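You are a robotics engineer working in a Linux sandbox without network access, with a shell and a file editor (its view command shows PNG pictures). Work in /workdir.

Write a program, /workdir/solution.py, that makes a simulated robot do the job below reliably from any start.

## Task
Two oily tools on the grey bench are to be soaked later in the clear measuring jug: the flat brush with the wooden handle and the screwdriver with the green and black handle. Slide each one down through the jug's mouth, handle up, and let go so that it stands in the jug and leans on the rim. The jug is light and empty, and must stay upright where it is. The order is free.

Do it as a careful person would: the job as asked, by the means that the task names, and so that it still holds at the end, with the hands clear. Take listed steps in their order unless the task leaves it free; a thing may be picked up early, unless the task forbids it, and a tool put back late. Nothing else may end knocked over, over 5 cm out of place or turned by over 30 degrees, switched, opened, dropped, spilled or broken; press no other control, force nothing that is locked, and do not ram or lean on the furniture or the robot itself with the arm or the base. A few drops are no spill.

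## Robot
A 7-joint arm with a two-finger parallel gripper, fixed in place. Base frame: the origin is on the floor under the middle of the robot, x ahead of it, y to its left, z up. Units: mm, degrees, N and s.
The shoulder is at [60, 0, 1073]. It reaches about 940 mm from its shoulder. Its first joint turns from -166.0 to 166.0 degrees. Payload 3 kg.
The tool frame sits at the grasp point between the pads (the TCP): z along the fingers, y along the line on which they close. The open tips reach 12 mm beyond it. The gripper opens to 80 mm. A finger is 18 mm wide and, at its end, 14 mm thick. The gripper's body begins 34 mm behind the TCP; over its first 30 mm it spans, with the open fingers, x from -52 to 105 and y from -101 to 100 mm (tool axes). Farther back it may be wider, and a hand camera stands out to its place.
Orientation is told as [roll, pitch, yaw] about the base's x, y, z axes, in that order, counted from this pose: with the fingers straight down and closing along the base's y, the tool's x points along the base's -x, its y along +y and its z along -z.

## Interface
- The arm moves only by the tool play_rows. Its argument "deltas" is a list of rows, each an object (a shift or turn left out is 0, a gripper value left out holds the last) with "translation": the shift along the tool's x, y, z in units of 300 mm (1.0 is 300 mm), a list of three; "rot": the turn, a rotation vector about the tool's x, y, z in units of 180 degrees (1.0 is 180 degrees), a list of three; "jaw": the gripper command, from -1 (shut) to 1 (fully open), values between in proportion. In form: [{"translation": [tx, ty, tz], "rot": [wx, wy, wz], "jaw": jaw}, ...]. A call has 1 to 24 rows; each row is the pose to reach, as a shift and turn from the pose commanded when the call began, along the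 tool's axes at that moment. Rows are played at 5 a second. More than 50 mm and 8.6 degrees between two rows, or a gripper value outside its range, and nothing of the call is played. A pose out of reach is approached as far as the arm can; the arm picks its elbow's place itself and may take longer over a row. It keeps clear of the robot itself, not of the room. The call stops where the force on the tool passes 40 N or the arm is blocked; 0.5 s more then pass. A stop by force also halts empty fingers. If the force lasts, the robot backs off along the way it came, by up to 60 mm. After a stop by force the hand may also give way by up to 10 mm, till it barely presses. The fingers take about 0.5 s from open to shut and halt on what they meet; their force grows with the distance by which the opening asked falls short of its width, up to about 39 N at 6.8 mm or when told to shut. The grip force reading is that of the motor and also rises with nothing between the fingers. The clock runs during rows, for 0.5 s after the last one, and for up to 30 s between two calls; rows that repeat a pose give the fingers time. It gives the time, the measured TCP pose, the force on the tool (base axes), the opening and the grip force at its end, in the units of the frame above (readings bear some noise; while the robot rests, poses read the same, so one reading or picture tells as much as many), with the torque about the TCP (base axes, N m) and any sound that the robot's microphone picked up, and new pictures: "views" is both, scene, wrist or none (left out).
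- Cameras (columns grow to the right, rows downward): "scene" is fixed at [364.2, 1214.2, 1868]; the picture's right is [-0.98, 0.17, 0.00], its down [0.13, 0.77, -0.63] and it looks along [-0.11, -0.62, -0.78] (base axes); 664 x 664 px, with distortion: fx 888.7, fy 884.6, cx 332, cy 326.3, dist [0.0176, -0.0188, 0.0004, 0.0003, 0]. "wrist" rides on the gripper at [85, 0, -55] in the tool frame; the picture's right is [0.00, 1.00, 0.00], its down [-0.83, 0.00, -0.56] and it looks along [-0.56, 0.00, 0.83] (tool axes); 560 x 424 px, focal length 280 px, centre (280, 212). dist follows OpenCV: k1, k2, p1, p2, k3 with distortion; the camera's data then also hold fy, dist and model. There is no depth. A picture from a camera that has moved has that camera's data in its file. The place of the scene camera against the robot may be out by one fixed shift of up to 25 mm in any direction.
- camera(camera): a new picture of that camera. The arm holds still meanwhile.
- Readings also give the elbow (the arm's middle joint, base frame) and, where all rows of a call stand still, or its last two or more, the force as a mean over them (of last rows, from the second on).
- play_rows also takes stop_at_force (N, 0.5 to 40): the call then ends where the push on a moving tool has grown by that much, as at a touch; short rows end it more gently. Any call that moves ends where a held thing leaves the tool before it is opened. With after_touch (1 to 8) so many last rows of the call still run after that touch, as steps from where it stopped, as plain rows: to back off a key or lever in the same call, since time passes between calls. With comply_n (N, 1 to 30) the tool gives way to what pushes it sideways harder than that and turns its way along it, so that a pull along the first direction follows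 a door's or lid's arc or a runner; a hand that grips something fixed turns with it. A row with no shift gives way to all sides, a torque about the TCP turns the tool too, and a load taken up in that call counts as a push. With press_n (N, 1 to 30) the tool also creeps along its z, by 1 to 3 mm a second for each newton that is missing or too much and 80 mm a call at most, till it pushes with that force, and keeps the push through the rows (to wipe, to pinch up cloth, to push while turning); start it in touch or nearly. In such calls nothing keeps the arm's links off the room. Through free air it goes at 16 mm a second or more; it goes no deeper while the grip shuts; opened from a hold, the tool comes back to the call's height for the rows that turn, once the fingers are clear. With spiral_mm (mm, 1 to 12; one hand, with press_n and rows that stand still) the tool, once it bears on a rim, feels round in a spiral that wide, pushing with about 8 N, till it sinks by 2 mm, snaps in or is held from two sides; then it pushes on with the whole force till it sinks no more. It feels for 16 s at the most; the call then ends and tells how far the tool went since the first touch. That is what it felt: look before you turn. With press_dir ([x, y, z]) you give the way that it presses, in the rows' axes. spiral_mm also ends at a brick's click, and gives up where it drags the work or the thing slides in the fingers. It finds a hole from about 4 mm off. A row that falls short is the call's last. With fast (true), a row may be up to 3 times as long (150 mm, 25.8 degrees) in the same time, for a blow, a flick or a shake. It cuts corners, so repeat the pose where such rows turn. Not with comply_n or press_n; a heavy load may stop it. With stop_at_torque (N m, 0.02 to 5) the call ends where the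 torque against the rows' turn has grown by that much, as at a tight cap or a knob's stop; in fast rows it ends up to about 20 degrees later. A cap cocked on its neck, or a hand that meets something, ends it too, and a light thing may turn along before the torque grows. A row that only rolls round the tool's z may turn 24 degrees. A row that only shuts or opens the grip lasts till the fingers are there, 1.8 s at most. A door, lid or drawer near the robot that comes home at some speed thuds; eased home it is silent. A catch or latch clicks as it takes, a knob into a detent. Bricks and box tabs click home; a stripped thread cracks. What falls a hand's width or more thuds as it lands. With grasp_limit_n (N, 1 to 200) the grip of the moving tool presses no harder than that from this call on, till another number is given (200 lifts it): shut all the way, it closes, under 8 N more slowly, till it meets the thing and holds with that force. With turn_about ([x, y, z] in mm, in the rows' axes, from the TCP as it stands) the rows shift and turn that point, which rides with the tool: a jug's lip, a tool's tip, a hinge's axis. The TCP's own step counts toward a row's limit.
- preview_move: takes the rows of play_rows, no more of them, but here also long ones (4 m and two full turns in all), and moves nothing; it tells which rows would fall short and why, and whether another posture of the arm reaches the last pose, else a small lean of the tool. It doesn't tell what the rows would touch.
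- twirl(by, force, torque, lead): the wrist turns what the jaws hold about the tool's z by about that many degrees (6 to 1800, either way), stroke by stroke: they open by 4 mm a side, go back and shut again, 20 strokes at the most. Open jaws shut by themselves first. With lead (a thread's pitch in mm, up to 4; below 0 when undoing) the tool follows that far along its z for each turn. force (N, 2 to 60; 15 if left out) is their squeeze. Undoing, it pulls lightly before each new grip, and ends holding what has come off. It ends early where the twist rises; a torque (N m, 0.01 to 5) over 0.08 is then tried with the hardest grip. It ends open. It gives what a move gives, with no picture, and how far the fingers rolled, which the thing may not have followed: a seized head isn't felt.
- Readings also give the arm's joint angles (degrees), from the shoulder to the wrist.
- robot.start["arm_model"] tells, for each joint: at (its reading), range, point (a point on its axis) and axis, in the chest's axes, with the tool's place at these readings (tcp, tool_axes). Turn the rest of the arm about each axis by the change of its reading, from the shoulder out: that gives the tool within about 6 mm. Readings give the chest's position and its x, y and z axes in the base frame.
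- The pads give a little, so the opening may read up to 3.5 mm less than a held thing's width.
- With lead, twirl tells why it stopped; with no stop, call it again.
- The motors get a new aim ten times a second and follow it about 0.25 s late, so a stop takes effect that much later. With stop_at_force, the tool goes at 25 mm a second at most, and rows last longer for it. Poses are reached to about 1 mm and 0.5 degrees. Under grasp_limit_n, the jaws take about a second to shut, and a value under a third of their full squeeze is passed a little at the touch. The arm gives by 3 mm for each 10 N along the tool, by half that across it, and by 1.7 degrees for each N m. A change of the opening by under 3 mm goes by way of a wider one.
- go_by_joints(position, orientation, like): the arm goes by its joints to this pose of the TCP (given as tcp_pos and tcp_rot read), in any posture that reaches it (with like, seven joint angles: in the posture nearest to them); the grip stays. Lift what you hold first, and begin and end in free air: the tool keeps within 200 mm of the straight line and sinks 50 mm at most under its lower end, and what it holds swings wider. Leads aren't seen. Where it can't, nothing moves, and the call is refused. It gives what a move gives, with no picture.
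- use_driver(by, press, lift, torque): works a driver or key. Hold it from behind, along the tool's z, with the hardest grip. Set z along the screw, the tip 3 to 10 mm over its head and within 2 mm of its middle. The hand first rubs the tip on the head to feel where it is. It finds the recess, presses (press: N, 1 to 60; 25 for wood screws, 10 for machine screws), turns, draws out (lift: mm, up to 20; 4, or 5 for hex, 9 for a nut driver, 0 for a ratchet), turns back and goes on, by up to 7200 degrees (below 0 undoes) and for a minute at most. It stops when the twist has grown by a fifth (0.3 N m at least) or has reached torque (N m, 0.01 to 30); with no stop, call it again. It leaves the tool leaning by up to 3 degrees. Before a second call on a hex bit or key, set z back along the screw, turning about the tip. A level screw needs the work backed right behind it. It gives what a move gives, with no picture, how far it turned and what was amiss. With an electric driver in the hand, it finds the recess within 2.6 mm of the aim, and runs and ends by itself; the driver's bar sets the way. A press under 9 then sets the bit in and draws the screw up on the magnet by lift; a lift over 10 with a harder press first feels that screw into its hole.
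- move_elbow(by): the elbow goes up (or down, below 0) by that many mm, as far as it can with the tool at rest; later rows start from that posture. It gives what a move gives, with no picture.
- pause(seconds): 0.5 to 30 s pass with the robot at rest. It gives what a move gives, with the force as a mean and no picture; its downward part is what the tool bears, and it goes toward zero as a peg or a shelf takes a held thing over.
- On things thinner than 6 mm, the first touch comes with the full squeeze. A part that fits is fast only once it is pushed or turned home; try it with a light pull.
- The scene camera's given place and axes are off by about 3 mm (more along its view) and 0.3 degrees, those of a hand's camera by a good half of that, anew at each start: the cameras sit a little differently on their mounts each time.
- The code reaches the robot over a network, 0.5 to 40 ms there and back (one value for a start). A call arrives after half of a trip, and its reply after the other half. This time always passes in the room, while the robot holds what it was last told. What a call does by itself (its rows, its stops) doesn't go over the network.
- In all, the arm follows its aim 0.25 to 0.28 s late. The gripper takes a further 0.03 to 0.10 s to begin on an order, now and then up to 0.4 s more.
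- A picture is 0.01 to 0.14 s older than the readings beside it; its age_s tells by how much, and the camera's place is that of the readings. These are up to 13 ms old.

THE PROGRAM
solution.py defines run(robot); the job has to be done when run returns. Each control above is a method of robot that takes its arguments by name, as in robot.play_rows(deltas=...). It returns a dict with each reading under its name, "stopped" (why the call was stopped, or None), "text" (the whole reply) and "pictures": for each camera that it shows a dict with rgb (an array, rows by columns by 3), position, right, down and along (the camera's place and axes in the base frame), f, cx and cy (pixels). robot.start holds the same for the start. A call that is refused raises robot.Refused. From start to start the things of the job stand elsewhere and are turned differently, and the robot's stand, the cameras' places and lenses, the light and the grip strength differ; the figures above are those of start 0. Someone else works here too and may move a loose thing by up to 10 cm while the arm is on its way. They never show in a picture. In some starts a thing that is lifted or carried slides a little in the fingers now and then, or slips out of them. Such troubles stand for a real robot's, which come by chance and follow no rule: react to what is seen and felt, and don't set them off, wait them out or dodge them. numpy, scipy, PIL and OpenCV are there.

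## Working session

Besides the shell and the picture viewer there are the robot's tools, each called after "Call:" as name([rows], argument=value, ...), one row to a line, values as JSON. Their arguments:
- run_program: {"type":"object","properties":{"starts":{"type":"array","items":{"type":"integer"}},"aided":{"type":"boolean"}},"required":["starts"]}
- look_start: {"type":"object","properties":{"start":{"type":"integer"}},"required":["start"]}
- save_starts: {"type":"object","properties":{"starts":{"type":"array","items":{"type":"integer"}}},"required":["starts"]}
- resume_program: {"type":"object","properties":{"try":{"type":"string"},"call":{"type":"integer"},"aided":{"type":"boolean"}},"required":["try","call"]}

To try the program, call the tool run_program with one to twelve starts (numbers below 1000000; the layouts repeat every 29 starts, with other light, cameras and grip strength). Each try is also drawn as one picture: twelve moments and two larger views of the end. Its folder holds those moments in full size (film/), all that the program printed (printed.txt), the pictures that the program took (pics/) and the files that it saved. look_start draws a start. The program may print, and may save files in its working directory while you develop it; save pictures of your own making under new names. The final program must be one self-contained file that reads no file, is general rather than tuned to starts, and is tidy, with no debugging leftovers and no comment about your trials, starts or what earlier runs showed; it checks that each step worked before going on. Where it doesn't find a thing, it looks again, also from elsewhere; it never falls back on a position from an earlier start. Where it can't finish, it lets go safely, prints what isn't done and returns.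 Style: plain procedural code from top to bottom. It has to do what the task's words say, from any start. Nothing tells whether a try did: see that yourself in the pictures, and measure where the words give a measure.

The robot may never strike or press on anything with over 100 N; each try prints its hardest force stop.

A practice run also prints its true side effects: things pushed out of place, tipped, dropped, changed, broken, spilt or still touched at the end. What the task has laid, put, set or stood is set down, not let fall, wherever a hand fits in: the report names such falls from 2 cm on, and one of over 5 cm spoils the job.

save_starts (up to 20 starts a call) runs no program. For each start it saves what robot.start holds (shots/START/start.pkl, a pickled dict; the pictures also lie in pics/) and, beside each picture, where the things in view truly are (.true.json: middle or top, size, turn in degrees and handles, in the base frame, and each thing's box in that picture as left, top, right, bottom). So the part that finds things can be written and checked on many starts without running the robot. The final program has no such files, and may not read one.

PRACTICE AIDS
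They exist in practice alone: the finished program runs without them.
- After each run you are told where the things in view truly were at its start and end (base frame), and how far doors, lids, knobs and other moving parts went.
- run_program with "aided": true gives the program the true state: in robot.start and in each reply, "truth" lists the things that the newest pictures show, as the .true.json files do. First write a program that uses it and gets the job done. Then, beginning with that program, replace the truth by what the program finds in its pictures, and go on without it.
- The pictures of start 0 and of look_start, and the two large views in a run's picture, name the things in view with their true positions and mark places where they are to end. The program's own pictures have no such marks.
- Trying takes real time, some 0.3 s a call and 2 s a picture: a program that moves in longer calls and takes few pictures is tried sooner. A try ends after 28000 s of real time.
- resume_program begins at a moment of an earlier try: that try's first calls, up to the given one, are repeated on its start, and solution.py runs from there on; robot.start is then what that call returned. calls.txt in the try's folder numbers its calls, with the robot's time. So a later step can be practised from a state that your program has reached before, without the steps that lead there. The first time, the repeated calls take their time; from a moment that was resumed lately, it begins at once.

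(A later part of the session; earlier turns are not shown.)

Call:
run_program(starts=[529,530,531,532,533,6001,17022,48213,90544,133705,402866,771927], aided=false)

```text
start 529: the program ran to its end; ended at 318 s after 194 calls; force stops 0; side effects: none; picture: runs/050_start529/film.png
truly, at the start (base frame, mm): chip brush middle [885.0, 194.0, 738.0], turned -125.0 degrees; measuring jug middle [712.0, 52.0, 802.0], turned 120.0 degrees; cross screwdriver middle [468.0, -107.0, 745.0], turned -30.0 degrees
truly, at the end (base frame, mm): chip brush middle [713.0, 79.0, 841.0], turned -74.0 degrees; measuring jug middle [712.0, 52.0, 802.0], turned 120.0 degrees; cross screwdriver middle [722.0, 40.0, 824.0], turned -164.0 degrees; milled heart middle [769.0, -140.0, 743.0], turned -131.0 degrees; milled heart middle [722.0, -187.0, 743.0], turned -138.0 degrees; parts tray middle [723.0, -185.0, 739.0], turned -134.0 degrees
truly, parts that move: light switch turns from 0 (shut) to 60 (open) degrees: 60 at the start, 60 to 60 on the way, 60 at the end; main switch turns from 0 (shut) to 90 (open) degrees: 90 at the start, 90 to 90 on the way, 90 at the end; vice switch turns from 0 (shut) to 60 (open) degrees: 0 at the start, 0 to 0 on the way, 0 at the end
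Both tools stand in the jug.

start 530: the program ran to its end; ended at 266 s after 161 calls; force stops 0; side effects: none; picture: runs/050_start530/film.png
truly, at the start (base frame, mm): chip brush middle [366.0, 586.0, 738.0], turned -113.0 degrees; measuring jug middle [613.0, 683.0, 802.0], turned 20.0 degrees; cross screwdriver middle [414.0, 28.0, 745.0], turned -12.0 degrees
truly, at the end (base frame, mm): chip brush middle [557.0, 661.0, 839.0], turned 26.0 degrees; measuring jug middle [613.0, 683.0, 802.0], turned 20.0 degrees; cross screwdriver middle [598.0, 673.0, 824.0], turned 122.0 degrees; milled heart middle [724.0, 444.0, 743.0], turned -86.0 degrees; milled heart middle [724.0, 378.0, 743.0], turned -93.0 degrees; parts tray middle [723.0, 380.0, 739.0], turned -89.0 degrees; aluminium blank middle [698.0, 182.0, 771.0], turned -90.0 degrees
truly, parts that move: light switch turns from 0 (shut) to 60 (open) degrees: 60 at the start, 60 to 60 on the way, 60 at the end; vice switch turns from 0 (shut) to 60 (open) degrees: 0 at the start, 0 to 0 on the way, 0 at the end; main switch turns from 0 (shut) to 90 (open) degrees: 90 at the start, 90 to 90 on the way, 90 at the end; program switch turns from 0 (shut) to 60 (open) degrees: 0 at the start, 0 to 0 on the way, 0 at the end; table button slides from 0 (shut) to 4 (open) mm: -0 at the start, -0 to -0 on the way, -0 at the end; reset button slides from 0 (shut) to 4 (open) mm: -0 at the start, -0 to -0 on the way, -0 at the end
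Both tools stand in the jug.

start 531: the program ran to its end; ended at 344 s after 210 calls; force stops 0; side effects: none; picture: runs/050_start531/film.png
truly, at the start (base frame, mm): chip brush middle [665.0, 493.0, 738.0], turned 12.0 degrees; measuring jug middle [326.0, 367.0, 802.0], turned 151.0 degrees; cross screwdriver middle [523.0, 34.0, 745.0], turned 88.0 degrees; aluminium blank middle [602.0, 82.0, 771.0], turned -90.0 degrees; milled heart middle [628.0, 278.0, 743.0], turned -93.0 degrees; aluminium blank middle [652.0, 82.0, 771.0], turned -90.0 degrees; parts tray middle [627.0, 280.0, 739.0], turned -89.0 degrees; aluminium blank middle [602.0, -3.0, 771.0], turned -90.0 degrees; milled heart middle [628.0, 344.0, 743.0], turned -86.0 degrees
truly, at the end (base frame, mm): chip brush middle [327.0, 397.0, 841.0], turned -72.0 degrees; measuring jug middle [326.0, 367.0, 802.0], turned 151.0 degrees; cross screwdriver middle [343.0, 361.0, 824.0], turned -167.0 degrees; milled heart middle [628.0, 344.0, 743.0], turned -86.0 degrees; milled heart middle [628.0, 278.0, 743.0], turned -93.0 degrees
truly, parts that move: main switch turns from 0 (shut) to 90 (open) degrees: 90 at the start, 90 to 90 on the way, 90 at the end; light switch turns from 0 (shut) to 60 (open) degrees: 60 at the start, 60 to 60 on the way, 60 at the end; vice switch turns from 0 (shut) to 60 (open) degrees: 0 at the start, 0 to 0 on the way, 0 at the end; program switch turns from 0 (shut) to 60 (open) degrees: 0 at the start, 0 to 0 on the way, 0 at the end; table button slides from 0 (shut) to 4 (open) mm: -0 at the start, -0 to -0 on the way, -0 at the end; reset button slides from 0 (shut) to 4 (open) mm: -0 at the start, -0 to -0 on the way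, -0 at the end
Trouble: the brush no longer lies where it lay.
Both tools stand in the jug.

start 532: the program ran to its end; ended at 232 s after 145 calls; force stops 0; side effects: none; picture: runs/050_start532/film.png
truly, at the start (base frame, mm): chip brush middle [318.0, 322.0, 738.0], turned 105.0 degrees; measuring jug middle [540.0, 98.0, 802.0], turned 96.0 degrees; cross screwdriver middle [818.0, 116.0, 745.0], turned 156.0 degrees
truly, at the end (base frame, mm): chip brush middle [554.0, 122.0, 841.0], turned -103.0 degrees; measuring jug middle [540.0, 98.0, 802.0], turned 96.0 degrees; cross screwdriver middle [546.0, 85.0, 824.0], turned 167.0 degrees
Both tools stand in the jug.

start 533: the program ran to its end; ended at 277 s after 166 calls; force stops 0; side effects: none; picture: runs/050_start533/film.png
truly, at the start (base frame, mm): chip brush middle [915.0, 133.0, 738.0], turned -30.0 degrees; measuring jug middle [699.0, 74.0, 802.0], turned -51.0 degrees; cross screwdriver middle [441.0, -169.0, 745.0], turned 48.0 degrees; aluminium blank middle [584.0, -279.0, 771.0], turned -135.0 degrees; aluminium blank middle [644.0, -219.0, 771.0], turned -135.0 degrees; aluminium blank middle [679.0, -254.0, 771.0], turned -135.0 degrees; blank rack middle [631.0, -267.0, 741.0], turned -135.0 degrees
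truly, at the end (base frame, mm): chip brush middle [693.0, 125.0, 841.0], turned -91.0 degrees; measuring jug middle [699.0, 74.0, 802.0], turned -51.0 degrees; cross screwdriver middle [694.0, 84.0, 824.0], turned -179.0 degrees; milled heart middle [801.0, -99.0, 743.0], turned -138.0 degrees; milled heart middle [847.0, -52.0, 743.0], turned -131.0 degrees; parts tray middle [801.0, -97.0, 739.0], turned -134.0 degrees; aluminium blank middle [644.0, -219.0, 771.0], turned -135.0 degrees; aluminium blank middle [679.0, -254.0, 771.0], turned -135.0 degrees
truly, parts that move: light switch turns from 0 (shut) to 60 (open) degrees: 60 at the start, 60 to 60 on the way, 60 at the end; main switch turns from 0 (shut) to 90 (open) degrees: 90 at the start, 90 to 90 on the way, 90 at the end; vice switch turns from 0 (shut) to 60 (open) degrees: 0 at the start, 0 to 0 on the way, 0 at the end; program switch turns from 0 (shut) to 60 (open) degrees: 0 at the start, 0 to 0 on the way, 0 at the end
Both tools stand in the jug.

start 6001: the program ran to its end; ended at 325 s after 188 calls; force stops 0; side effects: none; picture: runs/050_start6001/film.png
truly, at the start (base frame, mm): chip brush middle [500.0, 693.0, 738.0], turned -176.0 degrees; measuring jug middle [373.0, 487.0, 802.0], turned 179.0 degrees; cross screwdriver middle [374.0, -74.0, 745.0], turned -150.0 degrees
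truly, at the end (base frame, mm): chip brush middle [359.0, 516.0, 841.0], turned -45.0 degrees; measuring jug middle [372.0, 488.0, 802.0], turned 178.0 degrees; cross screwdriver middle [391.0, 488.0, 824.0], turned -136.0 degrees; milled heart middle [536.0, 402.0, 743.0], turned -86.0 degrees; milled heart middle [536.0, 336.0, 743.0], turned -93.0 degrees; parts tray middle [535.0, 338.0, 739.0], turned -89.0 degrees; aluminium blank middle [510.0, 141.0, 771.0], turned -90.0 degrees
truly, parts that move: light switch turns from 0 (shut) to 60 (open) degrees: 60 at the start, 60 to 60 on the way, 60 at the end; vice switch turns from 0 (shut) to 60 (open) degrees: 0 at the start, 0 to 0 on the way, 0 at the end; main switch turns from 0 (shut) to 90 (open) degrees: 90 at the start, 90 to 90 on the way, 90 at the end; program switch turns from 0 (shut) to 60 (open) degrees: 0 at the start, 0 to 0 on the way, 0 at the end; table button slides from 0 (shut) to 4 (open) mm: -0 at the start, -0 to -0 on the way, -0 at the end; reset button slides from 0 (shut) to 4 (open) mm: -0 at the start, -0 to -0 on the way, -0 at the end; stop button slides from 0 (shut) to 4 (open) mm: -0 at the start, -0 to -0 on the way, -0 at the end
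Trouble: the screwdriver no longer lies where it lay.
Both tools stand in the jug.

start 17022: the program ran to its end; ended at 361 s after 221 calls; force stops 0; side effects: none; picture: runs/050_start17022/film.png
truly, at the start (base frame, mm): chip brush middle [925.0, 151.0, 738.0], turned -1.0 degrees; measuring jug middle [600.0, 23.0, 802.0], turned 120.0 degrees; cross screwdriver middle [436.0, -268.0, 745.0], turned -141.0 degrees; aluminium blank middle [561.0, -301.0, 771.0], turned -135.0 degrees; aluminium blank middle [501.0, -362.0, 771.0], turned -135.0 degrees; aluminium blank middle [597.0, -337.0, 771.0], turned -135.0 degrees; blank rack middle [549.0, -349.0, 741.0], turned -135.0 degrees; milled heart middle [718.0, -181.0, 743.0], turned -138.0 degrees; light switch middle [441.0, -448.0, 782.0], turned to 60.0 degrees (shut 0.0, open 60.0); parts tray middle [718.0, -179.0, 739.0], turned -134.0 degrees; milled heart middle [765.0, -135.0, 743.0], turned -131.0 degrees
truly, at the end (base frame, mm): chip brush middle [608.0, 52.0, 842.0], turned -90.0 degrees; measuring jug middle [600.0, 23.0, 802.0], turned 120.0 degrees; cross screwdriver middle [611.0, 12.0, 824.0], turned -176.0 degrees; milled heart middle [718.0, -181.0, 743.0], turned -138.0 degrees; milled heart middle [765.0, -135.0, 743.0], turned -131.0 degrees; parts tray middle [718.0, -179.0, 739.0], turned -134.0 degrees; aluminium blank middle [561.0, -301.0, 771.0], turned -135.0 degrees; aluminium blank middle [597.0, -337.0, 771.0], turned -135.0 degrees
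truly, parts that move: light switch turns from 0 (shut) to 60 (open) degrees: 60 at the start, 60 to 60 on the way, 60 at the end; main switch turns from 0 (shut) to 90 (open) degrees: 90 at the start, 90 to 90 on the way, 90 at the end; vice switch turns from 0 (shut) to 60 (open) degrees: 0 at the start, 0 to 0 on the way, 0 at the end; program switch turns from 0 (shut) to 60 (open) degrees: 0 at the start, 0 to 0 on the way, 0 at the end; table button slides from 0 (shut) to 4 (open) mm: -0 at the start, -0 to -0 on the way, -0 at the end
Trouble: the brush slipped out of the fingers.
Trouble: the brush slipped out of the fingers.
Both tools stand in the jug.

start 48213: the program ran to its end; ended at 237 s after 148 calls; force stops 0; side effects: none; picture: runs/050_start48213/film.png
truly, at the start (base frame, mm): chip brush middle [846.0, 358.0, 738.0], turned -25.0 degrees; measuring jug middle [735.0, 111.0, 802.0], turned 118.0 degrees; cross screwdriver middle [520.0, -204.0, 745.0], turned 67.0 degrees
truly, at the end (base frame, mm): chip brush middle [760.0, 134.0, 841.0], turned -119.0 degrees; measuring jug middle [735.0, 111.0, 802.0], turned 118.0 degrees; cross screwdriver middle [744.0, 94.0, 824.0], turned 150.0 degrees; milled heart middle [868.0, -169.0, 743.0], turned -131.0 degrees
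truly, parts that move: light switch turns from 0 (shut) to 60 (open) degrees: 60 at the start, 60 to 60 on the way, 60 at the end; vice switch turns from 0 (shut) to 60 (open) degrees: 0 at the start, 0 to 0 on the way, 0 at the end; main switch turns from 0 (shut) to 90 (open) degrees: 90 at the start, 90 to 90 on the way, 90 at the end
Both tools stand in the jug.

start 90544: the program ran to its end; ended at 271 s after 166 calls; force stops 0; side effects: none; picture: runs/050_start90544/film.png
truly, at the start (base frame, mm): chip brush middle [643.0, 632.0, 738.0], turned 14.0 degrees; measuring jug middle [484.0, 438.0, 802.0], turned -16.0 degrees; cross screwdriver middle [349.0, -123.0, 745.0], turned 99.0 degrees
truly, at the end (base frame, mm): chip brush middle [428.0, 442.0, 840.0], turned 0.0 degrees; measuring jug middle [484.0, 438.0, 802.0], turned -16.0 degrees; cross screwdriver middle [471.0, 446.0, 824.0], turned -90.0 degrees; milled heart middle [636.0, 307.0, 743.0], turned -86.0 degrees; milled heart middle [636.0, 241.0, 743.0], turned -93.0 degrees; parts tray middle [635.0, 243.0, 739.0], turned -89.0 degrees
truly, parts that move: vice switch turns from 0 (shut) to 60 (open) degrees: 0 at the start, 0 to 0 on the way, 0 at the end; light switch turns from 0 (shut) to 60 (open) degrees: 60 at the start, 60 to 60 on the way, 60 at the end; program switch turns from 0 (shut) to 60 (open) degrees: 0 at the start, 0 to 0 on the way, 0 at the end; table button slides from 0 (shut) to 4 (open) mm: -0 at the start, -0 to -0 on the way, -0 at the end; main switch turns from 0 (shut) to 90 (open) degrees: 90 at the start, 90 to 90 on the way, 90 at the end; reset button slides from 0 (shut) to 4 (open) mm: -0 at the start, -0 to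 -0 on the way, -0 at the end; stop button slides from 0 (shut) to 4 (open) mm: -0 at the start, -0 to -0 on the way, -0 at the end; start button slides from 0 (shut) to 4 (open) mm: -0 at the start, -0 to -0 on the way, -0 at the end
Both tools stand in the jug.

start 133705: the program ran to its end; ended at 240 s after 150 calls; force stops 0; side effects: none; picture: runs/050_start133705/film.png
truly, at the start (base frame, mm): chip brush middle [846.0, 358.0, 738.0], turned -25.0 degrees; measuring jug middle [735.0, 111.0, 802.0], turned 118.0 degrees; cross screwdriver middle [520.0, -204.0, 745.0], turned 67.0 degrees
truly, at the end (base frame, mm): chip brush middle [744.0, 138.0, 841.0], turned -89.0 degrees; measuring jug middle [735.0, 111.0, 802.0], turned 118.0 degrees; cross screwdriver middle [745.0, 101.0, 824.0], turned -179.0 degrees; milled heart middle [868.0, -169.0, 743.0], turned -131.0 degrees
truly, parts that move: light switch turns from 0 (shut) to 60 (open) degrees: 60 at the start, 60 to 60 on the way, 60 at the end; main switch turns from 0 (shut) to 90 (open) degrees: 90 at the start, 90 to 90 on the way, 90 at the end; vice switch turns from 0 (shut) to 60 (open) degrees: 0 at the start, 0 to 0 on the way, 0 at the end; program switch turns from 0 (shut) to 60 (open) degrees: 0 at the start, 0 to 0 on the way, 0 at the end; table button slides from 0 (shut) to 4 (open) mm: -0 at the start, -0 to -0 on the way, -0 at the end
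Both tools stand in the jug.

start 402866: the program ran to its end; ended at 315 s after 186 calls; force stops 0; side effects: none; picture: runs/050_start402866/film.png
truly, at the start (base frame, mm): chip brush middle [500.0, 693.0, 738.0], turned -177.0 degrees; measuring jug middle [373.0, 487.0, 802.0], turned 179.0 degrees; cross screwdriver middle [374.0, -74.0, 745.0], turned -151.0 degrees; aluminium blank middle [510.0, 140.0, 771.0], turned -90.0 degrees; aluminium blank middle [560.0, 140.0, 771.0], turned -90.0 degrees; aluminium blank middle [510.0, 55.0, 771.0], turned -90.0 degrees; milled heart middle [536.0, 336.0, 743.0], turned -93.0 degrees; blank rack middle [535.0, 98.0, 741.0], turned -90.0 degrees; parts tray middle [535.0, 338.0, 739.0], turned -89.0 degrees; milled heart middle [536.0, 402.0, 743.0], turned -86.0 degrees
truly, at the end (base frame, mm): chip brush middle [363.0, 518.0, 841.0], turned -45.0 degrees; measuring jug middle [373.0, 487.0, 802.0], turned 179.0 degrees; cross screwdriver middle [391.0, 489.0, 824.0], turned -133.0 degrees; milled heart middle [536.0, 402.0, 743.0], turned -86.0 degrees; milled heart middle [536.0, 336.0, 743.0], turned -93.0 degrees; parts tray middle [535.0, 338.0, 739.0], turned -89.0 degrees; aluminium blank middle [510.0, 140.0, 771.0], turned -90.0 degrees
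truly, parts that move: light switch turns from 0 (shut) to 60 (open) degrees: 60 at the start, 60 to 60 on the way, 60 at the end; main switch turns from 0 (shut) to 90 (open) degrees: 90 at the start, 90 to 90 on the way, 90 at the end; vice switch turns from 0 (shut) to 60 (open) degrees: 0 at the start, 0 to 0 on the way, 0 at the end; program switch turns from 0 (shut) to 60 (open) degrees: 0 at the start, 0 to 0 on the way, 0 at the end; table button slides from 0 (shut) to 4 (open) mm: -0 at the start, -0 to -0 on the way, -0 at the end; reset button slides from 0 (shut) to 4 (open) mm: -0 at the start, -0 to -0 on the way, -0 at the end; stop button slides from 0 (shut) to 4 (open) mm: -0 at the start, -0 to -0 on the way, -0 at the end; start button slides from 0 (shut) to 4 (open) mm: -0 at the start, -0 to -0 on the way, -0 at the end
Trouble: the screwdriver no longer lies where it lay.
Both tools stand in the jug.

start 771927: the program ran to its end; ended at 297 s after 181 calls; force stops 0; side effects: none; picture: runs/050_start771927/film.png
truly, at the start (base frame, mm): chip brush middle [489.0, 686.0, 738.0], turned -142.0 degrees; measuring jug middle [331.0, 352.0, 802.0], turned -92.0 degrees; cross screwdriver middle [504.0, -45.0, 745.0], turned -176.0 degrees
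truly, at the end (base frame, mm): chip brush middle [300.0, 339.0, 842.0], turned 43.0 degrees; measuring jug middle [331.0, 352.0, 802.0], turned -92.0 degrees; cross screwdriver middle [330.0, 369.0, 824.0], turned -47.0 degrees
truly, parts that move: main switch turns from 0 (shut) to 90 (open) degrees: 90 at the start, 90 to 90 on the way, 90 at the end; light switch turns from 0 (shut) to 60 (open) degrees: 60 at the start, 60 to 60 on the way, 60 at the end; vice switch turns from 0 (shut) to 60 (open) degrees: 0 at the start, 0 to 0 on the way, 0 at the end; program switch turns from 0 (shut) to 60 (open) degrees: 0 at the start, 0 to 0 on the way, 0 at the end; table button slides from 0 (shut) to 4 (open) mm: -0 at the start, -0 to -0 on the way, -0 at the end; reset button slides from 0 (shut) to 4 (open) mm: -0 at the start, -0 to -0 on the way, -0 at the end; stop button slides from 0 (shut) to 4 (open) mm: -0 at the start, -0 to -0 on the way, -0 at the end
Both tools stand in the jug.
```

```bash
cd /workdir && python3 t_rim.py 050 | cut -c1-200; echo; for d in runs/048_* runs/049_* runs/050_*; do cmp -s $d/solution.py solution.py || echo DIFF $d; done; echo "slips:"; cat runs/04[89]_*/printed.txt runs/050_*/printed.txt | sort | uniq -c; echo "tries with slip:"; grep -l slipped runs/04[89]_*/printed.txt runs/050_*/printed.txt | wc -l; echo "tries with moved:"; grep -l "no longer" runs/04[89]_*/printed.txt runs/050_*/printed.txt | wc -l
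python3 - <<'E'
from PIL import Image, ImageDraw
import glob
ds=sorted(glob.glob("runs/050_start*"))
out=Image.new("RGB",(4*400,3*303))
for i,d in enumerate(ds):
    im=Image.open(sorted(glob.glob(d+"/pics/*_wrist.png"))[-4]).convert("RGB").resize((400,303),Image.LANCZOS)
    ImageDraw.Draw(im).text((4,4),d.split("start")[1],fill=(255,0,0))
    out.paste(im,(400*(i%4),303*(i//4)))
out.save("v/ends050.png")
E
```

```text
050_start133705 jug [741.  96.] | screw m 0.92 gap   0.5 lean 30.1 tip r  42 z   6 mid [751.  99. 824.] | brush m 0.94 gap   2.1 lean 15.8 tip r  11 z  13 mid [744. 137. 849.] | apart 5.6
050_start17022 jug [605.  10.] | screw m 0.90 gap  -1.6 lean 29.8 tip r  40 z   2 mid [615.  12. 821.] | brush m 0.96 gap   1.7 lean 13.5 tip r  17 z  12 mid [605.  53. 849.] | apart 12.0
050_start402866 jug [388. 485.] | screw m 0.92 gap  -2.0 lean 29.7 tip r  41 z  -1 mid [394. 491. 817.] | brush m 0.96 gap   1.2 lean 15.5 tip r  11 z   7 mid [361. 516. 843.] | apart 10.0
050_start48213 jug [743.  98.] | screw m 0.91 gap   2.1 lean 30.1 tip r  41 z   8 mid [751.  92. 826.] | brush m 0.97 gap   2.5 lean 15.4 tip r  12 z  15 mid [761. 135. 851.] | apart 7.0
050_start529 jug [717.  41.] | screw m 0.91 gap  -0.6 lean 29.6 tip r  40 z   3 mid [727.  44. 822.] | brush m 0.96 gap   1.8 lean 15.1 tip r  12 z  11 mid [711.  81. 848.] | apart 8.6
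050_start530 jug [600. 674.] | screw m 0.90 gap   2.6 lean 29.5 tip r  44 z   2 mid [605. 670. 820.] | brush m 0.91 gap  -5.7 lean 18.2 tip r  12 z   9 mid [557. 659. 843.] | apart 9.9
050_start531 jug [338. 360.] | screw m 0.91 gap  -2.7 lean 29.8 tip r  41 z  -1 mid [347. 364. 817.] | brush m 0.94 gap   0.2 lean 17.2 tip r   8 z   8 mid [325. 398. 843.] | apart -0.5
050_start532 jug [542.  82.] | screw m 0.91 gap  -1.4 lean 29.8 tip r  41 z   1 mid [552.  82. 819.] | brush m 0.96 gap   2.0 lean 15.4 tip r  11 z  10 mid [553. 121. 846.] | apart 5.7
050_start533 jug [691.  84.] | screw m 0.91 gap  -1.4 lean 29.4 tip r  40 z   1 mid [701.  83. 819.] | brush m 0.94 gap   0.8 lean 15.9 tip r  11 z   9 mid [694. 125. 844.] | apart 8.4
050_start6001 jug [389. 487.] | screw m 0.90 gap  -0.3 lean 29.7 tip r  41 z   4 mid [398. 493. 822.] | brush m 0.96 gap   1.7 lean 16.6 tip r   9 z  12 mid [361. 517. 848.] | apart 6.6
050_start771927 jug [330. 367.] | screw m 0.91 gap  -2.2 lean 29.8 tip r  42 z  -2 mid [326. 375. 816.] | brush m 0.94 gap   1.0 lean 13.6 tip r  16 z   6 mid [300. 338. 843.] | apart 12.7
050_start90544 jug [470. 441.] | screw m 0.91 gap  -0.6 lean 30.0 tip r  41 z   4 mid [471. 451. 822.] | brush m 0.96 gap   2.5 lean 17.7 tip r   9 z  13 mid [427. 441. 848.] | apart 6.4

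slips:
     36 Both tools stand in the jug.
      9 Trouble: the brush no longer lies where it lay.
      8 Trouble: the brush slipped out of the fingers.
      1 Trouble: the screwdriver is not held by its handle's end.
      7 Trouble: the screwdriver no longer lies where it lay.
      7 Trouble: the screwdriver slipped out of the fingers.
tries with slip:
9
tries with moved:
16
```

View /workdir/v/ends050.png

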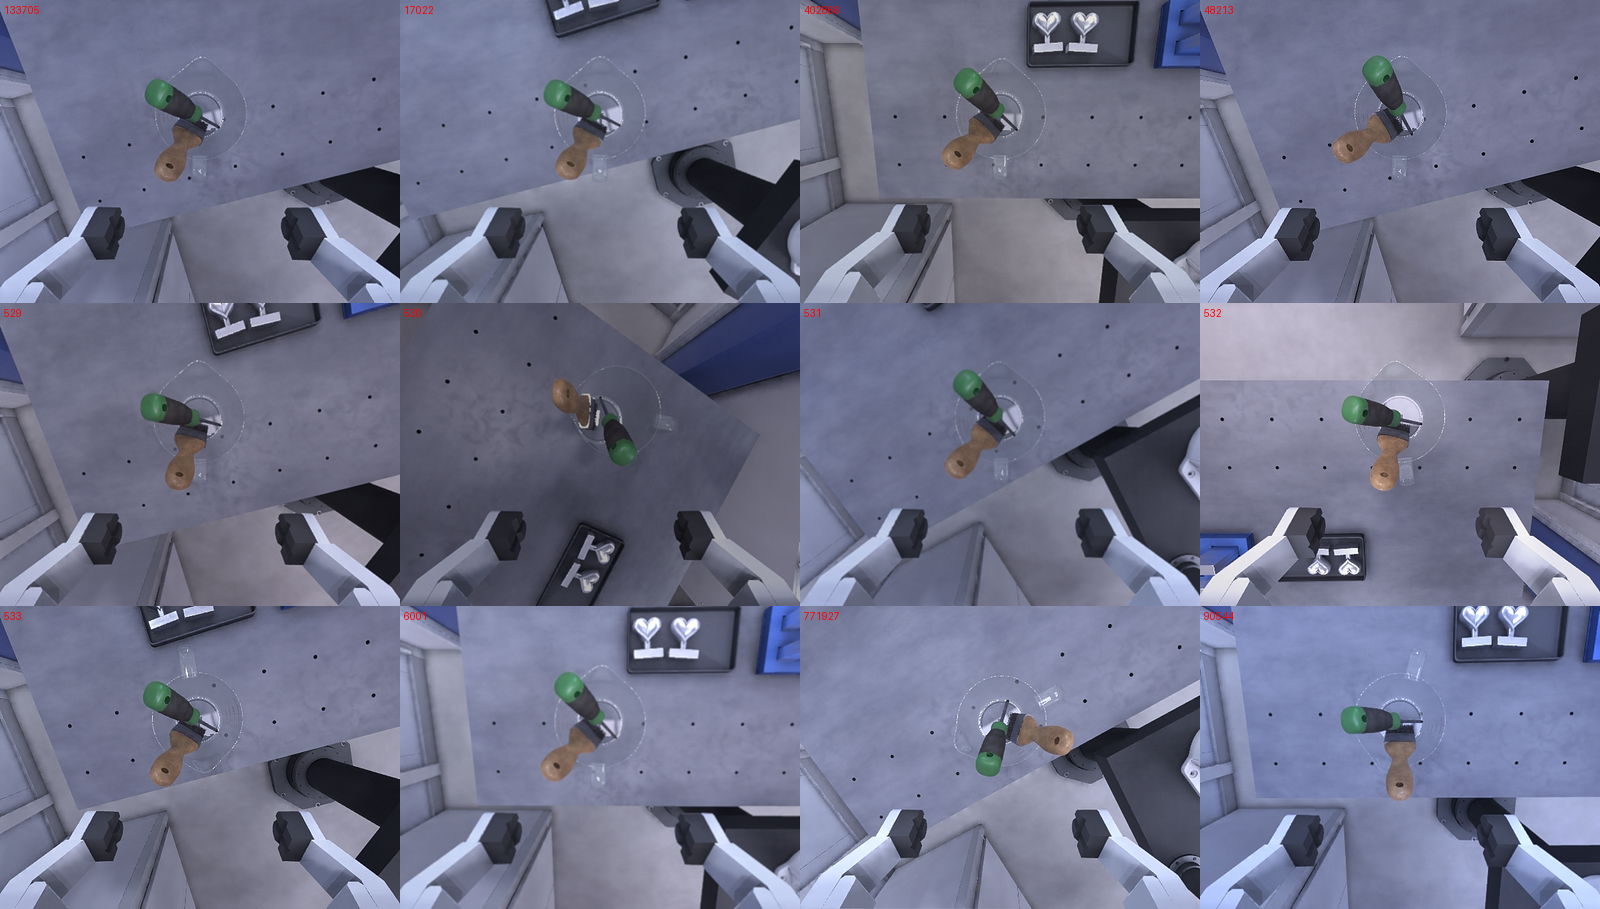

